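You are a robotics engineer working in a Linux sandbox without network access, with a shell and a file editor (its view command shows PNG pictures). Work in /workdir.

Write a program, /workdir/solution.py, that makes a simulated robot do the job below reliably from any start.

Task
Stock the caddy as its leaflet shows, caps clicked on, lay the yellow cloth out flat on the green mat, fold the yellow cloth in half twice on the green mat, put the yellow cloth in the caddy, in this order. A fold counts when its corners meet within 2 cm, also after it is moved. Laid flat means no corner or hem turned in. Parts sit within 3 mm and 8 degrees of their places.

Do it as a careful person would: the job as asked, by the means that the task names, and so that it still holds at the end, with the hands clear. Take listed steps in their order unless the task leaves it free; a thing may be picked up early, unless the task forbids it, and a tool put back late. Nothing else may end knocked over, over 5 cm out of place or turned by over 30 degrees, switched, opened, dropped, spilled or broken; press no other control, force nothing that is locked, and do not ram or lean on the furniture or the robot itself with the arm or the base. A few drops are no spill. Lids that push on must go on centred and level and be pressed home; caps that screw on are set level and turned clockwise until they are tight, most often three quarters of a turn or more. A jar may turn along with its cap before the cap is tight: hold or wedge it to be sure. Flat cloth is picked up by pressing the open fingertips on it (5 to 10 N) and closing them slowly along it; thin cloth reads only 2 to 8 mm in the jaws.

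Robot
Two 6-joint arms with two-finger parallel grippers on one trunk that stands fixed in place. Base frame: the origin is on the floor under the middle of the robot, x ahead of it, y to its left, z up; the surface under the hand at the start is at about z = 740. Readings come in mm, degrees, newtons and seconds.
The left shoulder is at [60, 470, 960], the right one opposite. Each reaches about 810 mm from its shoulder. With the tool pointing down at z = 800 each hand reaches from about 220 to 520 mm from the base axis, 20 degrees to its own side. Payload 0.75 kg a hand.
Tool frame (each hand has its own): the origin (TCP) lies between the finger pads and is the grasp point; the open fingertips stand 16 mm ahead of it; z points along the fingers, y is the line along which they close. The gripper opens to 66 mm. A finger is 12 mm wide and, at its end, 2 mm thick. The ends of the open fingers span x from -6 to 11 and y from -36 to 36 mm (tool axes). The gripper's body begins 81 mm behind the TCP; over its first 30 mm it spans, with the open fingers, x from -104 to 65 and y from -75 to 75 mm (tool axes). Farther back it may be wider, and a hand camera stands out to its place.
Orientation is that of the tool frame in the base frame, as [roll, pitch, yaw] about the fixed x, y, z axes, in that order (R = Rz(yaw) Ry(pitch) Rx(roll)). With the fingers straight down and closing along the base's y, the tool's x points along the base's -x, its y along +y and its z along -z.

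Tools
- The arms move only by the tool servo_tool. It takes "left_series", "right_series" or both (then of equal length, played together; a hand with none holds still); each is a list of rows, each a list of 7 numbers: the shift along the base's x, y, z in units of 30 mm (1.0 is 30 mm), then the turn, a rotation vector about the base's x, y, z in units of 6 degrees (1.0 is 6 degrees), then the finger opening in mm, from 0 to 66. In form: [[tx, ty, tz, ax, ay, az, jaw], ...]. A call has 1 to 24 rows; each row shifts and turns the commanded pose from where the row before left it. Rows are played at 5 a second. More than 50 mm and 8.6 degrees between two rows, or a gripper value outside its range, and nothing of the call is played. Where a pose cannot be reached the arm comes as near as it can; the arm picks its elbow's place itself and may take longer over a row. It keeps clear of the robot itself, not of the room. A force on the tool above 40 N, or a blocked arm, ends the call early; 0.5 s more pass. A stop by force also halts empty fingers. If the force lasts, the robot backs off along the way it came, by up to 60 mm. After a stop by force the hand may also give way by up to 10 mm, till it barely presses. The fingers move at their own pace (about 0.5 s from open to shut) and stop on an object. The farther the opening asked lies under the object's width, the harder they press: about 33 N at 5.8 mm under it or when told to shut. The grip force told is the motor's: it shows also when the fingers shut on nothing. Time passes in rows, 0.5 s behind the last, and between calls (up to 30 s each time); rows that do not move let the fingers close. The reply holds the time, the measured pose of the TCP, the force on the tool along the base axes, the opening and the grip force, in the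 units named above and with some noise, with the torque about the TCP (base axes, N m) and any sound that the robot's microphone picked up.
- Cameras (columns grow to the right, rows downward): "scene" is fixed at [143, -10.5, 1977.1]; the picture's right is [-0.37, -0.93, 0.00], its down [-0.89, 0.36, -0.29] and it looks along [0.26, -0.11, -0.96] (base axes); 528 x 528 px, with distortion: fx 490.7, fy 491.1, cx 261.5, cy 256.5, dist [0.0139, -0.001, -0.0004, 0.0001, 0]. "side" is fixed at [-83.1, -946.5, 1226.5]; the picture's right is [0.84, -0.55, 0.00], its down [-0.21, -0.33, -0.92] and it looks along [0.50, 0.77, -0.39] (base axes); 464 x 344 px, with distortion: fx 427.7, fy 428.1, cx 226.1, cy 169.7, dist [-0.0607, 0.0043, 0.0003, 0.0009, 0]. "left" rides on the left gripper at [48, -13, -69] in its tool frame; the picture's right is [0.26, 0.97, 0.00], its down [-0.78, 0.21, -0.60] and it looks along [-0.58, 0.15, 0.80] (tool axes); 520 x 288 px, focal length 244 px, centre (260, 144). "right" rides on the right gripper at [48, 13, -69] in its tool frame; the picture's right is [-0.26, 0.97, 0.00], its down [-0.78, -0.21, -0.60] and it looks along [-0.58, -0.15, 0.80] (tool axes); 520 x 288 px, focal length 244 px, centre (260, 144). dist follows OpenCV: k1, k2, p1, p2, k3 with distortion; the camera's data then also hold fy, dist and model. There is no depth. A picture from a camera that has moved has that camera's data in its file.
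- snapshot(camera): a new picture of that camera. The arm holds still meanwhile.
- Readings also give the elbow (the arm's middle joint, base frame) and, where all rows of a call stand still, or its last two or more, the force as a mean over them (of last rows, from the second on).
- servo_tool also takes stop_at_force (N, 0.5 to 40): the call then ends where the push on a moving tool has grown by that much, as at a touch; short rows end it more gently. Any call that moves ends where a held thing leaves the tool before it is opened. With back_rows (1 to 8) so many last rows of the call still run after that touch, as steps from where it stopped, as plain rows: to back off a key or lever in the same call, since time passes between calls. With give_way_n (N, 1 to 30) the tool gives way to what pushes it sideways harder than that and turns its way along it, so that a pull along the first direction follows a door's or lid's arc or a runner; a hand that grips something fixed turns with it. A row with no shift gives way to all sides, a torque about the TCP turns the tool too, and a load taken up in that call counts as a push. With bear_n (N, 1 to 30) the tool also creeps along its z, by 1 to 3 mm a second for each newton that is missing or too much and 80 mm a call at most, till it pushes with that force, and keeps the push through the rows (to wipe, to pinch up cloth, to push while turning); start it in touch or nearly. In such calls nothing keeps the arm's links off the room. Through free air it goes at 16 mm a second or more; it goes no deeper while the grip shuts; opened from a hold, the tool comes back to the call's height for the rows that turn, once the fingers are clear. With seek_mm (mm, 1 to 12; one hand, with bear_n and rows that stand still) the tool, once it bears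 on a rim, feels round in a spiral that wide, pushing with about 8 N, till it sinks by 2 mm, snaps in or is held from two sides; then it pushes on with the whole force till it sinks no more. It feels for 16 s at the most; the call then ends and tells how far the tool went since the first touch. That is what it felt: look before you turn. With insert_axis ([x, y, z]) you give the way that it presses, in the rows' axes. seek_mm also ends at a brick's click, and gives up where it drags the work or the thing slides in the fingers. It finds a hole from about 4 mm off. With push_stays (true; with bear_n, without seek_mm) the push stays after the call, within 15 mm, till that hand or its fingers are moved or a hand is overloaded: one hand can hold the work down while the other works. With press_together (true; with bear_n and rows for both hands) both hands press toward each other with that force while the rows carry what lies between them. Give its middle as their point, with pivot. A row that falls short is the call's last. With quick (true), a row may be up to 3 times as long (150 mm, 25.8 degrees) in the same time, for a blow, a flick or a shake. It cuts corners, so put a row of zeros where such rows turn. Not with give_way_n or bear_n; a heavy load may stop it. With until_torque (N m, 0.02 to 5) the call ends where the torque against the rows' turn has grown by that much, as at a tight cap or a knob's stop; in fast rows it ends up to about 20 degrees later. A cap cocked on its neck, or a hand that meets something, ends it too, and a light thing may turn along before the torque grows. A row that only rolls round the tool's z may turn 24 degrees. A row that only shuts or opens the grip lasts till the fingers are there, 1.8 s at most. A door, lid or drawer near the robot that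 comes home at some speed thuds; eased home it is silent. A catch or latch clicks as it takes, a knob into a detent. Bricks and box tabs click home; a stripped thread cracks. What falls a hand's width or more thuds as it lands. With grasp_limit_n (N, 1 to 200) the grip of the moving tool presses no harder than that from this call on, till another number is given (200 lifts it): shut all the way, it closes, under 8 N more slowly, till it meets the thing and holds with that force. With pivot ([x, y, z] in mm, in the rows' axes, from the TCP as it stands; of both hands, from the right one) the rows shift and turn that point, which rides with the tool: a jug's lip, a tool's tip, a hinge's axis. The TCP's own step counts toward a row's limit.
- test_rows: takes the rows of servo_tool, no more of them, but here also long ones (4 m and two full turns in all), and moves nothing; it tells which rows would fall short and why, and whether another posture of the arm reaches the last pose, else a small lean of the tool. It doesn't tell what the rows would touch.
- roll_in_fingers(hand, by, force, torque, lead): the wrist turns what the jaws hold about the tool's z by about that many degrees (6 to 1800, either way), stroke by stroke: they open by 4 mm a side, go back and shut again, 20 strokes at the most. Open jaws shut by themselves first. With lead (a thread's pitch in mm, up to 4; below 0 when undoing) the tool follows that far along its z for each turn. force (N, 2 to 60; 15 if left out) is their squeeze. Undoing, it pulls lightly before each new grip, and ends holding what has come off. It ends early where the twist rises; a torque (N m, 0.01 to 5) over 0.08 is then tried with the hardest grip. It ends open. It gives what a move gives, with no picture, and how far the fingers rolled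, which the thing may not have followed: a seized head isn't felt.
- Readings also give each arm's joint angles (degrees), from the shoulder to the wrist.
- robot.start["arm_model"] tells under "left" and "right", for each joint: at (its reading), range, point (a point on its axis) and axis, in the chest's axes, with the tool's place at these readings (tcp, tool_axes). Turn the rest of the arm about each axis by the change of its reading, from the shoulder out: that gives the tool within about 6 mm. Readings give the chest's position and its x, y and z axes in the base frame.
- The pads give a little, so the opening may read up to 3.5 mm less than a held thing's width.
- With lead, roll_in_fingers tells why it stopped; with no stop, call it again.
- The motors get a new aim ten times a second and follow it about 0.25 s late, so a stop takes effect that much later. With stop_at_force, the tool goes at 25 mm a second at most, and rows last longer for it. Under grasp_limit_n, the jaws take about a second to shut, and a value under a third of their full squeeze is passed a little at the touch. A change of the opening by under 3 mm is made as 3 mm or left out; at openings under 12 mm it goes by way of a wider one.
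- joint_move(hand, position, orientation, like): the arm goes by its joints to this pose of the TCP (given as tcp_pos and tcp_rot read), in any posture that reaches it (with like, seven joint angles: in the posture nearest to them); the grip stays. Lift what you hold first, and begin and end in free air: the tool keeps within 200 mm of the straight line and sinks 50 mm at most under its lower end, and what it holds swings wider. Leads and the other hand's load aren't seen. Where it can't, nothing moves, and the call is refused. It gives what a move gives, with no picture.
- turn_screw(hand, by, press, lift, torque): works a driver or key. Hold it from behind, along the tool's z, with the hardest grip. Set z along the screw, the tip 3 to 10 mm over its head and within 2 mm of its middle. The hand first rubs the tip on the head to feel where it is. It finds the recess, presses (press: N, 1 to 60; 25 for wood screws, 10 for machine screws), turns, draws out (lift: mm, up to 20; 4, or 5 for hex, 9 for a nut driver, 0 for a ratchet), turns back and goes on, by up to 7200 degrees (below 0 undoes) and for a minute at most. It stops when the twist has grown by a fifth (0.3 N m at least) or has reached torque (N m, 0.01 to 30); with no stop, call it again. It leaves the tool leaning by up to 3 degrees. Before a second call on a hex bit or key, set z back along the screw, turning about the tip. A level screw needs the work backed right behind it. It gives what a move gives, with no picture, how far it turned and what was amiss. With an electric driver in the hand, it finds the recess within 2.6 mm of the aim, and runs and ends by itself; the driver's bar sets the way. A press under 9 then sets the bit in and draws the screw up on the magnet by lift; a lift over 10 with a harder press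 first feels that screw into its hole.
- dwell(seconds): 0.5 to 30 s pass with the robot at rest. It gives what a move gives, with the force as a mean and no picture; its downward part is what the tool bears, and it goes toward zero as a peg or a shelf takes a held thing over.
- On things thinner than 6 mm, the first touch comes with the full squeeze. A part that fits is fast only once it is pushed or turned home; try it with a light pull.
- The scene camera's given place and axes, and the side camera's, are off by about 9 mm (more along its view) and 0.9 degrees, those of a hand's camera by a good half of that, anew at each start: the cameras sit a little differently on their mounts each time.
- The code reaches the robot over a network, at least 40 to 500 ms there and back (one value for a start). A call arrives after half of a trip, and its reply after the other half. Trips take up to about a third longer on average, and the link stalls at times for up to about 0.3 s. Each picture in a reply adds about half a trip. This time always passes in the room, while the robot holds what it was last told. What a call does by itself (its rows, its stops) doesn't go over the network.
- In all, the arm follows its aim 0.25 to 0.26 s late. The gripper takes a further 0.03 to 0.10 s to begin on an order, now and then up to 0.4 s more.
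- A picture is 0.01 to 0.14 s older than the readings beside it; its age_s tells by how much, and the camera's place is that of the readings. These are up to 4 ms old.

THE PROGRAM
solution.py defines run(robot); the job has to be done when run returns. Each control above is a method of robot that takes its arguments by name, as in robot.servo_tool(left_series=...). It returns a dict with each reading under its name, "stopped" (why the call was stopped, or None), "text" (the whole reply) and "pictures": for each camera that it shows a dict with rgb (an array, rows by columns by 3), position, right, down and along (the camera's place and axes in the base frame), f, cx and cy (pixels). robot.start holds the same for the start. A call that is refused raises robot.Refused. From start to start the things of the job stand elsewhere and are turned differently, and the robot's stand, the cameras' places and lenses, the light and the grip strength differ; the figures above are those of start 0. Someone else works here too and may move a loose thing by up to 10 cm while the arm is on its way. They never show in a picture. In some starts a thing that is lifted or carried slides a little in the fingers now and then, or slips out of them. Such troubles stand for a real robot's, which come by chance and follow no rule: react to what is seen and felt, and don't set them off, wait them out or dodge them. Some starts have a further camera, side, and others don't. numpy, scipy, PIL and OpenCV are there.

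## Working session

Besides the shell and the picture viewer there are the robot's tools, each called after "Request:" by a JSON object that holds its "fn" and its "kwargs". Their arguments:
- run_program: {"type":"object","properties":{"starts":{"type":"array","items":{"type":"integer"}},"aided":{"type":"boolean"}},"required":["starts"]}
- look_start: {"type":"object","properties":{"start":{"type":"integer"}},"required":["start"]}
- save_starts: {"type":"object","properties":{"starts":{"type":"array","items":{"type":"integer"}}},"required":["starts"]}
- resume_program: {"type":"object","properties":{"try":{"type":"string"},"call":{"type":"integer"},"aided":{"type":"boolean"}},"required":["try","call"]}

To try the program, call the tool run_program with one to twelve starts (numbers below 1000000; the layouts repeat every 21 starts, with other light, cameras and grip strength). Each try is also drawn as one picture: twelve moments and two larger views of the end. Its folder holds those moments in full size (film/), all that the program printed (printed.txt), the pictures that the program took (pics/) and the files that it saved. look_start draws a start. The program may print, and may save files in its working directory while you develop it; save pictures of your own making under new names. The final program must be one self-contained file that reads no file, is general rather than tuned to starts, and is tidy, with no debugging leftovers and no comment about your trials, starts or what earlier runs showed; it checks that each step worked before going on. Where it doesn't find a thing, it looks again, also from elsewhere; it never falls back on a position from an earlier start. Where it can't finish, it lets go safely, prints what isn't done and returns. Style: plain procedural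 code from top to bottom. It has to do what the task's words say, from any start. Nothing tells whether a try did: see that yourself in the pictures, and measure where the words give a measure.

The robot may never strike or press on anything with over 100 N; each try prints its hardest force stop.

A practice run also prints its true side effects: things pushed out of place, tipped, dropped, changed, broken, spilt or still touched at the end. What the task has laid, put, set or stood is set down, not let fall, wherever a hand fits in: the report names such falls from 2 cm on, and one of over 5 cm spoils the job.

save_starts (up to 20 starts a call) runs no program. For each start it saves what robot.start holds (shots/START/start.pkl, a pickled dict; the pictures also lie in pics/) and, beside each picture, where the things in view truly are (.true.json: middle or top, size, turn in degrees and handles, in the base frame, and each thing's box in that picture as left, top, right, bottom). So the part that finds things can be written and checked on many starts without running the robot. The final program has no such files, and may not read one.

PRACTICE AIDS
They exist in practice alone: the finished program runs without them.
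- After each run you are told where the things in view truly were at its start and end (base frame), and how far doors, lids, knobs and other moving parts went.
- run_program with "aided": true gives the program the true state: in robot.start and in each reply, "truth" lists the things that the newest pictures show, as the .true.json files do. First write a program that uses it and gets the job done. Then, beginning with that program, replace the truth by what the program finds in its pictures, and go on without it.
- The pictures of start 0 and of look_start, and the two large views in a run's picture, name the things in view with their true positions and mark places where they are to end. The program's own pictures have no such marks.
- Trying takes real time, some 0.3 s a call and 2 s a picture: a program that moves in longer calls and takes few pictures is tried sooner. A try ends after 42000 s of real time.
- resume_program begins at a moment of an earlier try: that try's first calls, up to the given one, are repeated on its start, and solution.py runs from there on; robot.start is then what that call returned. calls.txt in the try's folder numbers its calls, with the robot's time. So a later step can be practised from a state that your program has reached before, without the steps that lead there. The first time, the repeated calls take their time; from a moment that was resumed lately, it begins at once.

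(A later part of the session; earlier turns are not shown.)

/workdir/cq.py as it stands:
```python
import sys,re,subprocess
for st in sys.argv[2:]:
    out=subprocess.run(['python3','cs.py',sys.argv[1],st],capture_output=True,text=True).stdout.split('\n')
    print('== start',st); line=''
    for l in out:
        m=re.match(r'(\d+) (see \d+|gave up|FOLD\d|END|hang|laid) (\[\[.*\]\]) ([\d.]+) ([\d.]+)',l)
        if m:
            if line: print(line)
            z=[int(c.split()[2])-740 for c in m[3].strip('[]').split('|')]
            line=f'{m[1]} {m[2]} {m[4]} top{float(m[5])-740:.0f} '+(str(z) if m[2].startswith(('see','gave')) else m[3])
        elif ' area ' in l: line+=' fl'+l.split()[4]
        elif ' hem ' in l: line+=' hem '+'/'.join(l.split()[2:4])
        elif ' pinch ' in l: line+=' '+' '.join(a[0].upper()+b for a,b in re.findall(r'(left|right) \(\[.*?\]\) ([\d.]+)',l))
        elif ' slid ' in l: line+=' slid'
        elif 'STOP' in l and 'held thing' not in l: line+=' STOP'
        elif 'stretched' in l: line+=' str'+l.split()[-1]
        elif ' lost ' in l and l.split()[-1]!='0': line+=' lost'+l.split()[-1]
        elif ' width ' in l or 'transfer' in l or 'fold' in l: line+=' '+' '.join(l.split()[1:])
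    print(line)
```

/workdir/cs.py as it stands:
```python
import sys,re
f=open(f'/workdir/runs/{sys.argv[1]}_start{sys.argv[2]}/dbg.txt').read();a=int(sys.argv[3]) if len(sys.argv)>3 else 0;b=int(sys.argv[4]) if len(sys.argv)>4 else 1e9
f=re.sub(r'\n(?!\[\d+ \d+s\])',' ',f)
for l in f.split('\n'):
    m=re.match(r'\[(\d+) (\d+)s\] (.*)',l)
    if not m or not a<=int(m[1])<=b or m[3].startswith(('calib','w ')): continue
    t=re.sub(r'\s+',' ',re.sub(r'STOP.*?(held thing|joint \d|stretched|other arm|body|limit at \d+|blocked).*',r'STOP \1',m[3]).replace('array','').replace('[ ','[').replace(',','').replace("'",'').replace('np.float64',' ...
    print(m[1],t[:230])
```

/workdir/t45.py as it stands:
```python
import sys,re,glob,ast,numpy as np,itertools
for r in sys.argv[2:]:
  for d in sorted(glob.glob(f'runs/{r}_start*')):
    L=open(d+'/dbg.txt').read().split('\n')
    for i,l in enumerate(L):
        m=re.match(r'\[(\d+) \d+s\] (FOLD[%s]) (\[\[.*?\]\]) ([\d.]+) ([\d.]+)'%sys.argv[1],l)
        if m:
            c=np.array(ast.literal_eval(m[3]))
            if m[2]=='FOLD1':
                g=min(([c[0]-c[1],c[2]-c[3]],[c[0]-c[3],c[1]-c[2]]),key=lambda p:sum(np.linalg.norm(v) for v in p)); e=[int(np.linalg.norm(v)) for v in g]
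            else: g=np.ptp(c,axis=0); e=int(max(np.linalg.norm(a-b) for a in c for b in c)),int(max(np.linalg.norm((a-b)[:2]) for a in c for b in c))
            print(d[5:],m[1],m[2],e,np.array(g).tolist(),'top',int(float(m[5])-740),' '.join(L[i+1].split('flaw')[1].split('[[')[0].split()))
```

Request:
{"fn": "run_program", "kwargs": {"starts": [1,2,3,5,6,7,9,10,11,15,17,19], "aided": true}}

```text
start 1: the program ran to its end; ended at 381 s after 208 calls; force stops 0; side effects: none; picture: runs/050_start1/film.png
truly, at the start (base frame, mm): blue spray bottle middle [412.0, -444.0, 793.0], turned 9.0 degrees; swab tube middle [510.0, -413.0, 781.0], turned 136.0 degrees; yellow dusting brush middle [323.0, -205.0, 785.0], turned -73.0 degrees; red air puffer middle [404.0, 41.0, 796.0], turned -85.0 degrees; orange spray cap middle [329.0, -28.0, 752.0], turned -75.0 degrees; green swab lid middle [328.0, -149.0, 748.0], turned 165.0 degrees; yellow cloth middle [509.0, -32.0, 756.0], its own corners [[458.0, 3.0, 741.0], [438.0, -77.0, 749.0], [621.0, -75.0, 741.0], [522.0, 33.0, 741.0]], 27% lying open; green mat top [574.0, 16.0, 740.0], turned -90.0 degrees; caddy top [471.0, -260.0, 744.0], turned -90.0 degrees; white cleaning caddy middle [500.0, -260.0, 754.0], turned -90.0 degrees
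truly, at the end (base frame, mm): blue spray bottle middle [412.0, -444.0, 793.0], turned 9.0 degrees; swab tube middle [510.0, -413.0, 781.0], turned 136.0 degrees; yellow dusting brush middle [323.0, -205.0, 785.0], turned -73.0 degrees; red air puffer middle [582.0, -557.0, 762.0], turned -13.0 degrees; orange spray cap middle [484.0, -535.0, 752.0], turned 136.0 degrees; green swab lid middle [419.0, -491.0, 747.0], turned 13.0 degrees; yellow cloth middle [480.0, -272.0, 749.0], its own corners [[561.0, -211.0, 753.0], [557.0, -206.0, 750.0], [553.0, -207.0, 748.0], [551.0, -214.0, 745.0]], 27% lying open; green mat top [574.0, 16.0, 740.0], turned -90.0 degrees; caddy top [471.0, -260.0, 744.0], turned -90.0 degrees; brass thumb nut middle [357.0, -570.0, 750.0], turned -90.0 degrees; finned aluminium block middle [447.0, -599.0, 757.0], turned -86.0 degrees; brass thumb nut middle [357.0, -626.0, 750.0], turned -90.0 degrees; burnt processor middle [262.0, -583.0, 755.0], turned -90.0 degrees; pink chip rest middle [262.0, -583.0, 746.0], turned -90.0 degrees; white cleaning caddy middle [500.0, -260.0, 754.0], turned -90.0 degrees; white data lead middle [392.0, 722.0, 743.0]

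start 2: the program ran to its end; ended at 421 s after 251 calls; force stops 0; side effects: none; picture: runs/050_start2/film.png
truly, at the start (base frame, mm): blue spray bottle middle [427.0, 68.0, 793.0], turned 163.0 degrees; swab tube middle [472.0, -370.0, 781.0], turned -32.0 degrees; yellow dusting brush middle [280.0, -174.0, 785.0], turned -78.0 degrees; red air puffer middle [368.0, -4.0, 796.0], turned 71.0 degrees; orange spray cap middle [292.0, -382.0, 752.0], turned -180.0 degrees; green swab lid middle [316.0, -304.0, 748.0], turned 39.0 degrees; yellow cloth middle [538.0, 10.0, 758.0], its own corners [[502.0, 43.0, 741.0], [480.0, -34.0, 747.0], [645.0, -58.0, 741.0], [556.0, 65.0, 741.0]], 24% lying open; green mat top [574.0, 65.0, 740.0], turned -90.0 degrees; caddy top [471.0, -210.0, 744.0], turned -90.0 degrees; white cleaning caddy middle [500.0, -210.0, 754.0], turned -90.0 degrees
truly, at the end (base frame, mm): blue spray bottle middle [516.0, -431.0, 757.0], turned 95.0 degrees; swab tube middle [384.0, -357.0, 752.0], turned 50.0 degrees; yellow dusting brush middle [280.0, -174.0, 785.0], turned -78.0 degrees; red air puffer middle [379.0, -395.0, 763.0], turned -146.0 degrees; orange spray cap middle [292.0, -382.0, 752.0], turned -180.0 degrees; green swab lid middle [316.0, -304.0, 748.0], turned 39.0 degrees; yellow cloth middle [477.0, -221.0, 748.0], its own corners [[548.0, -152.0, 752.0], [550.0, -164.0, 751.0], [554.0, -160.0, 745.0], [553.0, -163.0, 747.0]], 26% lying open; green mat top [574.0, 65.0, 740.0], turned -90.0 degrees; caddy top [471.0, -210.0, 744.0], turned -90.0 degrees; brass thumb nut middle [357.0, -520.0, 750.0], turned -90.0 degrees; finned aluminium block middle [447.0, -548.0, 757.0], turned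 -86.0 degrees; brass thumb nut middle [357.0, -576.0, 750.0], turned -90.0 degrees; burnt processor middle [262.0, -533.0, 755.0], turned -90.0 degrees; pink chip rest middle [262.0, -533.0, 746.0], turned -90.0 degrees; black clamp bar middle [257.0, -718.0, 744.0], turned -88.0 degrees; white cleaning caddy middle [500.0, -210.0, 754.0], turned -90.0 degrees

start 3: the program ran to its end; ended at 506 s after 290 calls; force stops 0; side effects: rig nut a was pushed out of place; picture: runs/050_start3/film.png
truly, at the start (base frame, mm): blue spray bottle middle [374.0, -201.0, 793.0], turned 73.0 degrees; swab tube middle [353.0, -400.0, 781.0], turned -75.0 degrees; yellow dusting brush middle [367.0, -288.0, 785.0], turned -96.0 degrees; red air puffer middle [504.0, -71.0, 796.0], turned 70.0 degrees; orange spray cap middle [372.0, 80.0, 752.0], turned 139.0 degrees; green swab lid middle [482.0, -410.0, 748.0], turned -130.0 degrees; yellow cloth middle [565.0, 8.0, 758.0], its own corners [[520.0, 42.0, 741.0], [475.0, -22.0, 754.0], [668.0, -53.0, 741.0], [560.0, 66.0, 755.0]], 27% lying open; green mat top [624.0, 15.0, 740.0], turned -90.0 degrees; caddy top [521.0, -260.0, 744.0], turned -90.0 degrees; white cleaning caddy middle [550.0, -260.0, 754.0], turned -90.0 degrees
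truly, at the end (base frame, mm): blue spray bottle middle [374.0, -201.0, 793.0], turned 73.0 degrees; swab tube middle [353.0, -400.0, 781.0], turned -75.0 degrees; yellow dusting brush middle [367.0, -288.0, 785.0], turned -96.0 degrees; red air puffer middle [435.0, -569.0, 763.0], turned -5.0 degrees; orange spray cap middle [394.0, -495.0, 748.0], turned 90.0 degrees; green swab lid middle [482.0, -410.0, 748.0], turned -130.0 degrees; yellow cloth middle [526.0, -272.0, 750.0], its own corners [[594.0, -209.0, 752.0], [586.0, -208.0, 751.0], [600.0, -212.0, 753.0], [603.0, -213.0, 745.0]], 26% lying open; green mat top [624.0, 15.0, 740.0], turned -90.0 degrees; caddy top [521.0, -260.0, 744.0], turned -90.0 degrees; burnt processor middle [312.0, -583.0, 755.0], turned -90.0 degrees; brass thumb nut middle [400.0, -586.0, 751.0], turned -23.0 degrees; pink chip rest middle [312.0, -583.0, 746.0], turned -90.0 degrees; brass thumb nut middle [407.0, -626.0, 750.0], turned -90.0 degrees; finned aluminium block middle [497.0, -598.0, 757.0], turned -86.0 degrees; black clamp bar middle [307.0, -768.0, 744.0], turned -88.0 degrees; white data lead middle [442.0, 722.0, 743.0]

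start 5: the program ran to its end; ended at 362 s after 210 calls; force stops 0; side effects: none; picture: runs/050_start5/film.png
truly, at the start (base frame, mm): blue spray bottle middle [294.0, 38.0, 793.0], turned -24.0 degrees; swab tube middle [456.0, -414.0, 781.0], turned 94.0 degrees; yellow dusting brush middle [314.0, -206.0, 785.0], turned -88.0 degrees; red air puffer middle [491.0, -79.0, 796.0], turned 46.0 degrees; orange spray cap middle [314.0, -79.0, 752.0], turned -86.0 degrees; green swab lid middle [362.0, -398.0, 748.0], turned -97.0 degrees; yellow cloth middle [481.0, 24.0, 758.0], its own corners [[432.0, 59.0, 741.0], [399.0, -10.0, 747.0], [594.0, -38.0, 741.0], [481.0, 83.0, 748.0]], 28% lying open; green mat top [574.0, 15.0, 740.0], turned -90.0 degrees; caddy top [471.0, -260.0, 744.0], turned -90.0 degrees; white cleaning caddy middle [500.0, -260.0, 754.0], turned -90.0 degrees
truly, at the end (base frame, mm): blue spray bottle middle [512.0, -534.0, 757.0], turned -141.0 degrees; swab tube middle [457.0, -413.0, 781.0], turned 94.0 degrees; yellow dusting brush middle [314.0, -206.0, 785.0], turned -88.0 degrees; red air puffer middle [401.0, -399.0, 762.0], turned 53.0 degrees; orange spray cap middle [464.0, -485.0, 752.0], turned -127.0 degrees; green swab lid middle [356.0, -393.0, 748.0], turned -94.0 degrees; yellow cloth middle [487.0, -277.0, 749.0], its own corners [[553.0, -239.0, 746.0], [558.0, -212.0, 745.0], [559.0, -210.0, 753.0], [558.0, -206.0, 753.0]], 27% lying open; green mat top [574.0, 15.0, 740.0], turned -90.0 degrees; caddy top [471.0, -260.0, 744.0], turned -90.0 degrees; brass thumb nut middle [357.0, -570.0, 750.0], turned -90.0 degrees; finned aluminium block middle [447.0, -598.0, 757.0], turned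 -86.0 degrees; burnt processor middle [262.0, -583.0, 755.0], turned -90.0 degrees; brass thumb nut middle [357.0, -626.0, 750.0], turned -90.0 degrees; pink chip rest middle [262.0, -583.0, 746.0], turned -90.0 degrees; white cleaning caddy middle [500.0, -260.0, 754.0], turned -90.0 degrees; white data lead middle [392.0, 722.0, 743.0]

start 6: the program ran to its end; ended at 296 s after 189 calls; force stops 0; side effects: none; picture: runs/050_start6/film.png
truly, at the start (base frame, mm): blue spray bottle middle [288.0, -202.0, 793.0], turned -95.0 degrees; swab tube middle [374.0, -412.0, 781.0], turned -82.0 degrees; yellow dusting brush middle [292.0, -328.0, 785.0], turned -67.0 degrees; red air puffer middle [394.0, -41.0, 796.0], turned -152.0 degrees; orange spray cap middle [329.0, -424.0, 752.0], turned -143.0 degrees; green swab lid middle [361.0, -104.0, 748.0], turned 57.0 degrees; yellow cloth middle [506.0, 65.0, 756.0], its own corners [[463.0, 108.0, 741.0], [424.0, 38.0, 754.0], [586.0, -8.0, 741.0], [534.0, 128.0, 742.0]], 29% lying open; green mat top [574.0, 15.0, 740.0], turned -90.0 degrees; caddy top [471.0, -260.0, 744.0], turned -90.0 degrees; white cleaning caddy middle [500.0, -260.0, 754.0], turned -90.0 degrees; caddy leaflet middle [764.0, -210.0, 873.0], turned -95.0 degrees
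truly, at the end (base frame, mm): blue spray bottle middle [288.0, -202.0, 793.0], turned -95.0 degrees; swab tube middle [374.0, -412.0, 781.0], turned -82.0 degrees; yellow dusting brush middle [292.0, -328.0, 785.0], turned -67.0 degrees; red air puffer middle [501.0, -562.0, 763.0], turned -144.0 degrees; orange spray cap middle [329.0, -424.0, 752.0], turned -143.0 degrees; green swab lid middle [473.0, -490.0, 748.0], turned 7.0 degrees; yellow cloth middle [475.0, -270.0, 749.0], its own corners [[556.0, -222.0, 750.0], [542.0, -197.0, 746.0], [540.0, -195.0, 746.0], [542.0, -190.0, 750.0]], 27% lying open; green mat top [574.0, 15.0, 740.0], turned -90.0 degrees; caddy top [471.0, -260.0, 744.0], turned -90.0 degrees; brass thumb nut middle [357.0, -570.0, 750.0], turned -90.0 degrees; finned aluminium block middle [447.0, -598.0, 757.0], turned -86.0 degrees; brass thumb nut middle [357.0, -626.0, 750.0], turned -90.0 degrees; burnt processor middle [262.0, -583.0, 755.0], turned -90.0 degrees; pink chip rest middle [262.0, -583.0, 746.0], turned -90.0 degrees; white cleaning caddy middle [500.0, -260.0, 754.0], turned -90.0 degrees; white data lead middle [392.0, 722.0, 743.0]

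start 7: the program ran to its end; ended at 333 s after 219 calls; force stops 1, the hardest at 40 N; side effects: none; picture: runs/050_start7/film.png
truly, at the start (base frame, mm): blue spray bottle middle [301.0, -373.0, 793.0], turned -42.0 degrees; swab tube middle [459.0, -466.0, 781.0], turned 52.0 degrees; yellow dusting brush middle [287.0, -252.0, 785.0], turned -85.0 degrees; red air puffer middle [358.0, 7.0, 796.0], turned 175.0 degrees; orange spray cap middle [387.0, -417.0, 752.0], turned 33.0 degrees; green swab lid middle [330.0, -227.0, 748.0], turned -19.0 degrees; yellow cloth middle [488.0, 7.0, 757.0], its own corners [[452.0, 72.0, 741.0], [431.0, -51.0, 750.0], [536.0, -79.0, 741.0], [547.0, 57.0, 741.0]], 30% lying open; green mat top [574.0, 15.0, 740.0], turned -90.0 degrees; caddy top [471.0, -260.0, 744.0], turned -90.0 degrees; white cleaning caddy middle [500.0, -260.0, 754.0], turned -90.0 degrees
truly, at the end (base frame, mm): blue spray bottle middle [301.0, -373.0, 793.0], turned -42.0 degrees; swab tube middle [460.0, -398.0, 752.0], turned -142.0 degrees; yellow dusting brush middle [287.0, -252.0, 785.0], turned -85.0 degrees; red air puffer middle [428.0, -548.0, 762.0], turned -65.0 degrees; orange spray cap middle [344.0, -427.0, 752.0], turned 18.0 degrees; green swab lid middle [330.0, -227.0, 748.0], turned -19.0 degrees; yellow cloth middle [475.0, -274.0, 748.0], its own corners [[552.0, -214.0, 757.0], [550.0, -213.0, 745.0], [552.0, -210.0, 747.0], [545.0, -212.0, 757.0]], 27% lying open; green mat top [574.0, 15.0, 740.0], turned -90.0 degrees; caddy top [471.0, -260.0, 744.0], turned -90.0 degrees; brass thumb nut middle [357.0, -570.0, 750.0], turned -90.0 degrees; finned aluminium block middle [447.0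, -598.0, 757.0], turned -86.0 degrees; burnt processor middle [262.0, -583.0, 755.0], turned -90.0 degrees; brass thumb nut middle [357.0, -626.0, 750.0], turned -90.0 degrees; pink chip rest middle [262.0, -583.0, 746.0], turned -90.0 degrees; white cleaning caddy middle [500.0, -260.0, 754.0], turned -90.0 degrees; white data lead middle [392.0, 722.0, 743.0]

start 9: the program ran to its end; ended at 461 s after 331 calls; force stops 0; side effects: none; picture: runs/050_start9/film.png
truly, at the start (base frame, mm): blue spray bottle middle [396.0, 22.0, 793.0], turned 56.0 degrees; swab tube middle [385.0, -441.0, 781.0], turned -100.0 degrees; yellow dusting brush middle [298.0, -294.0, 785.0], turned -74.0 degrees; red air puffer middle [264.0, 6.0, 796.0], turned 122.0 degrees; orange spray cap middle [295.0, -78.0, 752.0], turned 175.0 degrees; green swab lid middle [300.0, -350.0, 748.0], turned 98.0 degrees; yellow cloth middle [485.0, -70.0, 756.0], its own corners [[438.0, -37.0, 741.0], [412.0, -108.0, 745.0], [594.0, -115.0, 741.0], [481.0, 3.0, 743.0]], 28% lying open; green mat top [574.0, 15.0, 740.0], turned -90.0 degrees; caddy top [471.0, -260.0, 744.0], turned -90.0 degrees; white cleaning caddy middle [500.0, -260.0, 754.0], turned -90.0 degrees
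truly, at the end (base frame, mm): blue spray bottle middle [430.0, -536.0, 757.0], turned -35.0 degrees; swab tube middle [385.0, -441.0, 781.0], turned -100.0 degrees; yellow dusting brush middle [298.0, -294.0, 785.0], turned -74.0 degrees; red air puffer middle [505.0, -383.0, 763.0], turned -85.0 degrees; orange spray cap middle [550.0, -412.0, 751.0], turned -82.0 degrees; green swab lid middle [300.0, -350.0, 748.0], turned 98.0 degrees; yellow cloth middle [479.0, -268.0, 748.0], its own corners [[553.0, -201.0, 751.0], [552.0, -206.0, 753.0], [554.0, -208.0, 745.0], [555.0, -209.0, 746.0]], 26% lying open; green mat top [574.0, 15.0, 740.0], turned -90.0 degrees; caddy top [471.0, -260.0, 744.0], turned -90.0 degrees; brass thumb nut middle [357.0, -570.0, 750.0], turned -90.0 degrees; finned aluminium block middle [447.0, -598.0, 757.0], turned -86.0 degrees; brass thumb nut middle [357.0, -626.0, 750.0], turned -90.0 degrees; burnt processor middle [262.0, -583.0, 755.0], turned -90.0 degrees; pink chip rest middle [262.0, -583.0, 746.0], turned -90.0 degrees; white cleaning caddy middle [500.0, -260.0, 754.0], turned -90.0 degrees; white data lead middle [392.0, 722.0, 743.0]

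start 10: the program ran to its end; ended at 393 s after 228 calls; force stops 0; side effects: none; picture: runs/050_start10/film.png
truly, at the start (base frame, mm): blue spray bottle middle [306.0, -173.0, 793.0], turned -172.0 degrees; swab tube middle [393.0, -449.0, 781.0], turned -26.0 degrees; yellow dusting brush middle [291.0, -296.0, 785.0], turned -95.0 degrees; red air puffer middle [392.0, -38.0, 796.0], turned 162.0 degrees; orange spray cap middle [290.0, 63.0, 752.0], turned 79.0 degrees; green swab lid middle [281.0, -230.0, 748.0], turned 47.0 degrees; yellow cloth middle [424.0, 20.0, 758.0], its own corners [[393.0, 67.0, 741.0], [338.0, 8.0, 763.0], [504.0, -44.0, 741.0], [445.0, 79.0, 744.0]], 26% lying open; green mat top [574.0, 15.0, 740.0], turned -90.0 degrees; caddy top [471.0, -260.0, 744.0], turned -90.0 degrees; white cleaning caddy middle [500.0, -260.0, 754.0], turned -90.0 degrees
truly, at the end (base frame, mm): blue spray bottle middle [543.0, -528.0, 757.0], turned 12.0 degrees; swab tube middle [393.0, -449.0, 781.0], turned -26.0 degrees; yellow dusting brush middle [291.0, -296.0, 785.0], turned -95.0 degrees; red air puffer middle [502.0, -540.0, 763.0], turned 19.0 degrees; orange spray cap middle [325.0, -466.0, 751.0], turned 81.0 degrees; green swab lid middle [281.0, -230.0, 748.0], turned 47.0 degrees; yellow cloth middle [478.0, -269.0, 748.0], its own corners [[550.0, -203.0, 750.0], [555.0, -205.0, 751.0], [555.0, -211.0, 752.0], [551.0, -205.0, 745.0]], 26% lying open; green mat top [574.0, 15.0, 740.0], turned -90.0 degrees; caddy top [471.0, -260.0, 744.0], turned -90.0 degrees; brass thumb nut middle [357.0, -570.0, 750.0], turned -90.0 degrees; finned aluminium block middle [446.0, -600.0, 757.0], turned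 -88.0 degrees; brass thumb nut middle [357.0, -626.0, 750.0], turned -90.0 degrees; burnt processor middle [262.0, -583.0, 755.0], turned -90.0 degrees; pink chip rest middle [262.0, -583.0, 746.0], turned -90.0 degrees; white cleaning caddy middle [500.0, -260.0, 754.0], turned -90.0 degrees; black clamp bar middle [257.0, -768.0, 744.0], turned -88.0 degrees

start 11: the program ran to its end; ended at 341 s after 212 calls; force stops 0; side effects: none; picture: runs/050_start11/film.png
truly, at the start (base frame, mm): blue spray bottle middle [450.0, 74.0, 793.0], turned 150.0 degrees; swab tube middle [314.0, -292.0, 781.0], turned -127.0 degrees; yellow dusting brush middle [338.0, -154.0, 785.0], turned -86.0 degrees; red air puffer middle [304.0, -84.0, 796.0], turned 10.0 degrees; orange spray cap middle [395.0, -321.0, 752.0], turned 42.0 degrees; green swab lid middle [393.0, -373.0, 748.0], turned -87.0 degrees; yellow cloth middle [474.0, 16.0, 760.0], its own corners [[421.0, 87.0, 741.0], [416.0, -20.0, 741.0], [573.0, -9.0, 741.0], [467.0, 85.0, 751.0]], 26% lying open; green mat top [574.0, 115.0, 740.0], turned -90.0 degrees; caddy top [471.0, -160.0, 744.0], turned -90.0 degrees; white cleaning caddy middle [500.0, -160.0, 754.0], turned -90.0 degrees
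truly, at the end (base frame, mm): blue spray bottle middle [520.0, -403.0, 757.0], turned 78.0 degrees; swab tube middle [314.0, -292.0, 781.0], turned -127.0 degrees; yellow dusting brush middle [338.0, -154.0, 785.0], turned -86.0 degrees; red air puffer middle [441.0, -328.0, 762.0], turned -8.0 degrees; orange spray cap middle [395.0, -321.0, 752.0], turned 42.0 degrees; green swab lid middle [393.0, -373.0, 748.0], turned -87.0 degrees; yellow cloth middle [482.0, -176.0, 749.0], its own corners [[560.0, -116.0, 754.0], [558.0, -117.0, 745.0], [557.0, -114.0, 747.0], [562.0, -110.0, 752.0]], 26% lying open; green mat top [574.0, 115.0, 740.0], turned -90.0 degrees; caddy top [471.0, -160.0, 744.0], turned -90.0 degrees; brass thumb nut middle [357.0, -470.0, 750.0], turned -90.0 degrees; brass thumb nut middle [357.0, -526.0, 750.0], turned -90.0 degrees; finned aluminium block middle [447.0, -498.0, 757.0], turned -86.0 degrees; burnt processor middle [262.0, -483.0, 755.0], turned -90.0 degrees; pink chip rest middle [262.0, -483.0, 746.0], turned -90.0 degrees; black clamp bar middle [257.0, -668.0, 744.0], turned -88.0 degrees; test board leaflet middle [676.0, -688.0, 873.0], turned -90.0 degrees

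start 15: the program ran to its end; ended at 358 s after 198 calls; force stops 0; side effects: none; picture: runs/050_start15/film.png
truly, at the start (base frame, mm): blue spray bottle middle [283.0, -411.0, 793.0], turned 3.0 degrees; swab tube middle [311.0, -313.0, 781.0], turned 9.0 degrees; yellow dusting brush middle [306.0, -249.0, 785.0], turned -104.0 degrees; red air puffer middle [370.0, 14.0, 796.0], turned -150.0 degrees; orange spray cap middle [453.0, -416.0, 752.0], turned -160.0 degrees; green swab lid middle [318.0, -465.0, 748.0], turned 35.0 degrees; yellow cloth middle [495.0, -28.0, 756.0], its own corners [[451.0, 11.0, 741.0], [421.0, -64.0, 752.0], [611.0, -95.0, 741.0], [497.0, 40.0, 741.0]], 27% lying open; green mat top [574.0, 15.0, 740.0], turned -90.0 degrees; caddy top [471.0, -260.0, 744.0], turned -90.0 degrees; white cleaning caddy middle [500.0, -260.0, 754.0], turned -90.0 degrees
truly, at the end (base frame, mm): blue spray bottle middle [283.0, -411.0, 793.0], turned 3.0 degrees; swab tube middle [311.0, -313.0, 781.0], turned 9.0 degrees; yellow dusting brush middle [306.0, -249.0, 785.0], turned -104.0 degrees; red air puffer middle [419.0, -521.0, 763.0], turned 122.0 degrees; orange spray cap middle [453.0, -416.0, 752.0], turned -160.0 degrees; green swab lid middle [318.0, -465.0, 748.0], turned 35.0 degrees; yellow cloth middle [477.0, -270.0, 748.0], its own corners [[548.0, -212.0, 757.0], [552.0, -210.0, 745.0], [554.0, -207.0, 747.0], [552.0, -199.0, 748.0]], 27% lying open; green mat top [574.0, 15.0, 740.0], turned -90.0 degrees; caddy top [471.0, -260.0, 744.0], turned -90.0 degrees; brass thumb nut middle [357.0, -570.0, 750.0], turned -90.0 degrees; finned aluminium block middle [447.0, -598.0, 757.0], turned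 -86.0 degrees; brass thumb nut middle [357.0, -626.0, 750.0], turned -90.0 degrees; burnt processor middle [262.0, -583.0, 755.0], turned -90.0 degrees; pink chip rest middle [262.0, -583.0, 746.0], turned -90.0 degrees; white cleaning caddy middle [500.0, -260.0, 754.0], turned -90.0 degrees; white data lead middle [392.0, 722.0, 743.0]

start 17: the program ran to its end; ended at 672 s after 352 calls; force stops 0; side effects: none; picture: runs/050_start17/film.png
truly, at the start (base frame, mm): blue spray bottle middle [445.0, -95.0, 793.0], turned 15.0 degrees; swab tube middle [306.0, -374.0, 781.0], turned 36.0 degrees; yellow dusting brush middle [429.0, -389.0, 785.0], turned -95.0 degrees; red air puffer middle [408.0, 40.0, 796.0], turned 34.0 degrees; orange spray cap middle [317.0, -188.0, 752.0], turned 177.0 degrees; green swab lid middle [311.0, -473.0, 748.0], turned 26.0 degrees; yellow cloth middle [541.0, -8.0, 756.0], its own corners [[520.0, 46.0, 741.0], [460.0, -7.0, 749.0], [606.0, -111.0, 741.0], [586.0, 41.0, 741.0]], 27% lying open; caddy top [471.0, -260.0, 744.0], turned -90.0 degrees; white cleaning caddy middle [500.0, -260.0, 754.0], turned -90.0 degrees; caddy leaflet middle [765.0, -225.0, 873.0], turned -93.0 degrees
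truly, at the end (base frame, mm): blue spray bottle middle [508.0, -551.0, 757.0], turned 28.0 degrees; swab tube middle [306.0, -374.0, 781.0], turned 36.0 degrees; yellow dusting brush middle [429.0, -389.0, 785.0], turned -93.0 degrees; red air puffer middle [441.0, -537.0, 767.0], turned -11.0 degrees; orange spray cap middle [525.0, -479.0, 752.0], turned 73.0 degrees; green swab lid middle [311.0, -473.0, 748.0], turned 26.0 degrees; yellow cloth middle [472.0, -265.0, 749.0], its own corners [[544.0, -193.0, 755.0], [549.0, -206.0, 751.0], [548.0, -210.0, 745.0], [524.0, -221.0, 751.0]], 26% lying open; green mat top [574.0, 16.0, 740.0], turned -90.0 degrees; caddy top [471.0, -260.0, 744.0], turned -90.0 degrees; brass thumb nut middle [357.0, -570.0, 750.0], turned -90.0 degrees; finned aluminium block middle [447.0, -598.0, 757.0], turned -86.0 degrees; brass thumb nut middle [357.0, -626.0, 750.0], turned -90.0 degrees; burnt processor middle [262.0, -583.0, 755.0], turned -90.0 degrees; pink chip rest middle [262.0, -583.0, 746.0], turned -90.0 degrees; white cleaning caddy middle [500.0, -260.0, 754.0], turned -90.0 degrees; white data lead middle [392.0, 722.0, 743.0]

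start 19: the program ran to its end; ended at 502 s after 282 calls; force stops 0; side effects: none; picture: runs/050_start19/film.png
truly, at the start (base frame, mm): blue spray bottle middle [319.0, -260.0, 793.0], turned -83.0 degrees; swab tube middle [308.0, -487.0, 781.0], turned 82.0 degrees; yellow dusting brush middle [403.0, -448.0, 785.0], turned -121.0 degrees; red air puffer middle [345.0, -132.0, 796.0], turned -47.0 degrees; orange spray cap middle [369.0, -31.0, 752.0], turned 73.0 degrees; green swab lid middle [285.0, -395.0, 748.0], turned 175.0 degrees; yellow cloth middle [522.0, -70.0, 758.0], its own corners [[470.0, -35.0, 741.0], [451.0, -103.0, 776.0], [628.0, -155.0, 741.0], [537.0, -12.0, 767.0]], 23% lying open; green mat top [574.0, -35.0, 740.0], turned -90.0 degrees; caddy top [471.0, -310.0, 744.0], turned -90.0 degrees; white cleaning caddy middle [500.0, -310.0, 754.0], turned -90.0 degrees
truly, at the end (base frame, mm): blue spray bottle middle [319.0, -260.0, 793.0], turned -83.0 degrees; swab tube middle [308.0, -487.0, 781.0], turned 82.0 degrees; yellow dusting brush middle [402.0, -447.0, 785.0], turned -129.0 degrees; red air puffer middle [504.0, -588.0, 763.0], turned -159.0 degrees; orange spray cap middle [389.0, -515.0, 751.0], turned -135.0 degrees; green swab lid middle [285.0, -395.0, 748.0], turned 175.0 degrees; yellow cloth middle [481.0, -323.0, 749.0], its own corners [[554.0, -261.0, 746.0], [560.0, -264.0, 745.0], [562.0, -269.0, 752.0], [554.0, -255.0, 747.0]], 26% lying open; green mat top [574.0, -35.0, 740.0], turned -90.0 degrees; caddy top [471.0, -310.0, 744.0], turned -90.0 degrees; brass thumb nut middle [357.0, -620.0, 750.0], turned -90.0 degrees; finned aluminium block middle [447.0, -648.0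, 757.0], turned -86.0 degrees; burnt processor middle [262.0, -633.0, 755.0], turned -90.0 degrees; brass thumb nut middle [357.0, -676.0, 750.0], turned -90.0 degrees; pink chip rest middle [262.0, -633.0, 746.0], turned -90.0 degrees; white cleaning caddy middle [500.0, -310.0, 754.0], turned -90.0 degrees; white data lead middle [392.0, 672.0, 743.0]
```

```bash
cd /workdir; python3 t45.py 12 050 | cut -c1-150; python3 cq.py 050 5 6 17 3 19 | cut -c1-170
```

```text
050_start1 147 FOLD1 [7, 9] [[0, -6, -4], [1, 9, 3]] top 17 5.1 [145. 299. 146. 298.]
050_start1 179 FOLD2 (24, 24) [6, 24, 7] top 19 9.6 [153. 153. 151. 156.]
050_start1 205 FOLD2 (13, 10) [10, 8, 8] top 21 9.4 [144. 142. 154. 152.]
050_start10 166 FOLD1 [29, 5] [[-12, -6, 26], [1, 2, 5]] top 27 7.0 [151. 297. 147. 300.]
050_start10 199 FOLD2 (12, 11) [7, 11, 5] top 21 9.1 [155. 150. 151. 155.]
050_start10 225 FOLD2 (10, 9) [5, 8, 7] top 22 7.2 [149. 148. 152. 147.]
050_start11 151 FOLD1 [3, 3] [[-2, -2, -1], [-2, -2, -1]] top 13 6.2 [148. 299. 148. 300.]
050_start11 183 FOLD2 (22, 21) [4, 21, 9] top 20 7.1 [155. 156. 149. 154.]
050_start11 209 FOLD2 (10, 8) [5, 7, 9] top 27 6.4 [148. 137. 149. 151.]
050_start15 137 FOLD1 [4, 3] [[-3, 0, -3], [-3, -1, -2]] top 10 5.0 [151. 295. 150. 300.]
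050_start15 169 FOLD2 (24, 24) [12, 24, 12] top 19 5.1 [154. 159. 147. 153.]
050_start15 195 FOLD2 (16, 13) [6, 13, 12] top 26 5.4 [148. 151. 138. 148.]
050_start17 288 FOLD1 [34, 10] [[26, -23, -4], [-4, -2, 10]] top 16 8.8 [152. 295. 150. 303.]
050_start17 323 FOLD2 (35, 35) [22, 31, 5] top 21 9.2 [156. 165. 147. 151.]
050_start17 349 FOLD2 (35, 35) [25, 28, 10] top 25 4.8 [150. 153. 144. 145.]
050_start19 221 FOLD1 [7, 17] [[-7, -1, 2], [13, 5, -11]] top 18 4.9 [149. 293. 152. 300.]
050_start19 253 FOLD2 (24, 24) [12, 21, 7] top 29 11.1 [156. 155. 147. 153.]
050_start19 279 FOLD2 (16, 16) [8, 14, 7] top 31 9.7 [145. 143. 149. 152.]
050_start2 190 FOLD1 [3, 10] [[1, -3, 1], [-1, 10, -1]] top 13 6.0 [147. 298. 148. 300.]
050_start2 222 FOLD2 (22, 22) [3, 22, 7] top 19 5.3 [152. 156. 148. 158.]
050_start2 248 FOLD2 (13, 12) [6, 12, 7] top 28 4.4 [146. 147. 140. 149.]
050_start3 229 FOLD1 [15, 9] [[13, -8, -3], [-4, 1, 8]] top 15 11.9 [149. 294. 146. 297.]
050_start3 261 FOLD2 (22, 21) [21, 5, 6] top 28 11.6 [154. 149. 139. 151.]
050_start3 287 FOLD2 (18, 17) [17, 5, 8] top 27 7.9 [149. 144. 145. 149.]
050_start5 149 FOLD1 [32, 1] [[-1, -32, 3], [-1, 0, -1]] top 17 5.2 [149. 297. 148. 300.]
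050_start5 181 FOLD2 (42, 42) [3, 42, 5] top 20 7.0 [156. 152. 146. 151.]
050_start5 207 FOLD2 (34, 33) [7, 33, 8] top 25 7.7 [147. 142. 146. 147.]
050_start6 128 FOLD1 [3, 9] [[-2, -1, -3], [2, 2, -9]] top 12 6.2 [149. 299. 151. 301.]
050_start6 160 FOLD2 (19, 19) [3, 19, 7] top 20 8.2 [157. 155. 148. 155.]
050_start6 186 FOLD2 (34, 34) [16, 32, 4] top 30 9.7 [150. 156. 152. 144.]
050_start7 158 FOLD1 [5, 4] [[-2, -5, -1], [-4, -1, -1]] top 10 6.6 [150. 292. 147. 302.]
050_start7 190 FOLD2 (15, 12) [6, 11, 10] top 20 6.0 [152. 150. 147. 144.]
050_start7 216 FOLD2 (13, 7) [7, 4, 12] top 22 5.1 [147. 141. 146. 148.]
050_start9 267 FOLD1 [3, 6] [[-2, -2, 1], [-2, 6, -1]] top 12 8.8 [148. 296. 147. 301.]
050_start9 302 FOLD2 (19, 19) [4, 19, 5] top 18 11.0 [155. 151. 148. 159.]
050_start9 328 FOLD2 (9, 8) [3, 8, 8] top 23 5.1 [147. 146. 147. 151.]
== start 5
31 see 0 0.28 top61 [1, 7, 1, 8] fl15.9 L12.0
50 see 1 0.36 top39 [15, 1, 4, 1] fl113.6 hem 37/True L2.2 R2.0 str145
71 see 2 0.77 top24 [1, 1, 2, 1] fl18.0 hem 56/True L2.5 R2.5 str237
92 see 3 0.88 top31 [1, 17, 1, 1] fl17.8 slid
104 see 4 0.99 top16 [2, 10, 4, 1] fl11.1 slid
116 see 5 1.0 top14 [1, 8, 5, 1] fl9.2 slid
128 see 6 1.0 top15 [1, 9, 5, 1] fl8.8 L2.5 R2.5
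149 FOLD1 0.51 top17 [[438 242 744|439 274 741|442 -22 741|443 -22 742]] fl5.2 L4.2
181 FOLD2 0.26 top20 [[437 244 742|439 274 741|437 281 746|436 286 746]] fl7.0 R4.2
196 hang 0.21 top88 [[554 -56 744|558 -26 741|561 -24 746|561 -18 746]]
199 laid 0.23 top66 [[565 -257 747|571 -230 745|573 -228 751|572 -224 752]]
207 FOLD2 0.27 top25 [[565 -256 746|571 -229 745|572 -227 753|571 -223 753]] fl7.7
210 END 0.27 top25 [[565 -256 746|571 -229 745|572 -227 753|571 -223 753]]
== start 6
23 see 0 0.29 top53 [1, 14, 1, 2] fl21.5 L4.2
42 see 1 0.33 top39 [18, 1, 14, 3] fl47.3 hem 106/True L10.8 R2.2 str206
65 see 2 0.57 top49 [3, 16, 1, 3] fl57.1 hem 40/True L0.0 R2.8 L2.2 str242
95 see 3 0.86 top29 [1, 1, 9, 2] fl40.5 slid
107 see 4 1.0 top13 [1, 1, 9, 2] fl5.2 L2.5 R2.5
128 FOLD1 0.5 top12 [[421 -35 741|422 260 742|420 258 751|423 -34 744]] fl6.2 L5.0
160 FOLD2 0.27 top20 [[420 275 748|422 260 741|421 259 743|423 278 743]] fl8.2 R4.5
175 hang 0.22 top82 [[524 -10 746|510 9 741|509 8 743|508 15 747]]
178 laid 0.25 top46 [[554 -215 751|540 -189 746|539 -187 746|540 -183 750]]
186 FOLD2 0.27 top30 [[554 -214 750|540 -189 746|538 -187 746|540 -182 750]] fl9.7
189 END 0.27 top30 [[554 -214 750|540 -189 746|538 -187 746|540 -182 750]]
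== start 17
33 see 0 0.27 top52 [1, 9, 1, 1] fl14.1 L7.1
55 see 1 0.38 top40 [14, 1, 2, 1] fl93.3 hem 65/True lost14 L3.7 R7.1 str218
78 see 2 0.46 top46 [9, 1, 1, 1] fl19.8 hem 63/True L4.6 R2.8 str144
99 see 3 0.59 top37 [6, 1, 1, 9] fl31.1 hem 28/True L5.3 R2.5 str228
123 see 4 0.82 top29 [1, 1, 1, 1] fl15.9 slid
135 see 5 0.92 top28 [1, 1, 1, 1] fl17.6 slid
147 see 6 0.96 top19 [1, 1, 1, 1] fl23.7 slid
159 see 7 0.95 top18 [1, 1, 1, 1] fl21.3 slid
171 see 8 0.93 top24 [4, 2, 1, 1] fl26.3 slid
183 see 9 0.9 top27 [1, 1, 1, 1] fl35.8 hem 41/True L2.8 R3.5 str220
204 see 10 0.85 top30 [1, 11, 1, 1] fl16.9 slid
216 see 11 0.94 top22 [1, 11, 1, 1] fl18.8 slid
228 see 12 0.98 top13 [1, 12, 1, 1] fl18.1 slid
240 see 13 0.98 top11 [1, 11, 1, 1] fl21.0 slid
252 see 14 0.98 top11 [1, 11, 1, 1] fl15.8 slid
264 see 15 0.98 top16 [1, 11, 1, 1] fl14.7 L2.8 R2.5
288 FOLD1 0.51 top16 [[430 -24 744|422 260 752|426 262 742|404 -1 748]] fl8.8 L6.0
323 FOLD2 0.27 top21 [[424 292 746|428 264 746|426 262 741|406 261 746]] fl9.2 R4.4
338 hang 0.21 top82 [[522 7 753|529 -8 747|528 -9 741|507 -25 747]]
341 laid 0.24 top50 [[542 -192 756|546 -205 751|545 -209 745|521 -221 751]]
349 FOLD2 0.26 top25 [[542 -194 755|546 -207 751|545 -211 745|521 -222 751]] fl4.8
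352 END 0.26 top25 [[542 -194 755|546 -207 751|545 -211 745|521 -222 751]]
== start 3
23 see 0 0.27 top56 [1, 14, 1, 15] fl23.0 L12.8
42 see 1 0.29 top49 [3, 19, 1, 1] fl23.4 hem 65/True L3.9 R2.6 str209
64 see 2 0.67 top50 [1, 2, -3, 10] fl19.1 hem 62/True L9.2 R4.2 fold: dropped [0.0 3.1] STOP
88 see 3 0.2 top65 [18, 6, 1, 39] fl27.2 L1.9
107 see 4 0.35 top44 [22, 19, 1, 30] fl46.0 hem 61/True L2.0 R2.6 str186
129 see 5 0.42 top39 [1, 4, 33, 1] fl27.0 hem 83/True L2.0 R2.0 str194
152 see 6 0.76 top39 [1, 4, 1, 1] fl15.7 slid
164 see 7 0.82 top30 [1, 9, 1, 1] fl14.0 hem 57/True L2.4 R2.7 str242
186 see 8 0.91 top17 [1, 7, 2, 13] fl22.7 slid
198 see 9 0.97 top13 [1, 9, 1, 13] fl10.3
203 see 10 0.97 top13 [1, 9, 1, 13] fl10.1
208 see 11 0.97 top13 [1, 9, 1, 13] fl9.6 L2.6 R3.1
229 FOLD1 0.51 top15 [[471 -11 751|458 -3 754|468 280 749|472 279 741]] fl11.9 L8.3
261 FOLD2 0.25 top28 [[459 285 745|453 285 747|469 281 747|474 280 741]] fl11.6 R3.2
276 hang 0.21 top84 [[566 6 743|558 5 744|573 4 743|578 3 741]]
279 laid 0.23 top51 [[593 -202 752|585 -201 751|599 -205 752|602 -206 745]]
287 FOLD2 0.26 top27 [[593 -202 752|585 -201 751|599 -205 753|602 -206 745]] fl7.9
290 END 0.26 top27 [[593 -202 752|585 -201 751|599 -205 753|602 -206 745]]
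== start 19
23 see 0 0.23 top66 [1, 36, 1, 27] fl26.2 L5.0
42 see 1 0.37 top32 [1, 1, 1, 1] fl25.2 hem 81/True L3.1 R1.9 str132
63 see 2 0.39 top32 [1, 2, 1, 1] fl38.2 hem 85/True L3.1 R2.4 str181
84 see 3 0.45 top34 [17, 1, 4, 30] fl52.1 hem 65/True L2.9 R0.0 R1.9 str173
114 see 4 0.81 top27 [3, 9, 1, 1] fl52.3 slid
126 see 5 0.88 top24 [13, 12, 1, 1] fl35.9
131 see 6 0.88 top24 [13, 12, 1, 1] fl36.1 slid
143 see 7 0.93 top21 [9, 16, 1, 3] fl23.5 hem 52/True L2.2 R2.4 str251
164 see 8 0.83 top30 [1, 8, 2, 8] fl9.5 slid
176 see 9 0.93 top26 [1, 14, 1, 17] fl12.5 slid
188 see 10 0.96 top17 [1, 16, 1, 17] fl12.7 slid
200 see 11 0.97 top19 [1, 13, 1, 19] fl8.7 L11.1 R11.2
221 FOLD1 0.52 top18 [[420 264 743|427 265 741|427 -23 747|414 -28 758]] fl4.9 L4.6
253 FOLD2 0.27 top29 [[420 267 742|427 265 741|424 276 748|415 286 741]] fl11.1 R4.2
268 hang 0.21 top85 [[532 -65 742|538 -67 741|539 -70 750|529 -56 742]]
271 laid 0.24 top55 [[553 -262 746|559 -265 745|561 -270 752|553 -256 747]]
279 FOLD2 0.26 top31 [[553 -262 746|559 -265 745|561 -270 752|553 -256 747]] fl9.7
282 END 0.26 top31 [[553 -262 746|559 -265 745|561 -270 752|553 -256 747]]
```

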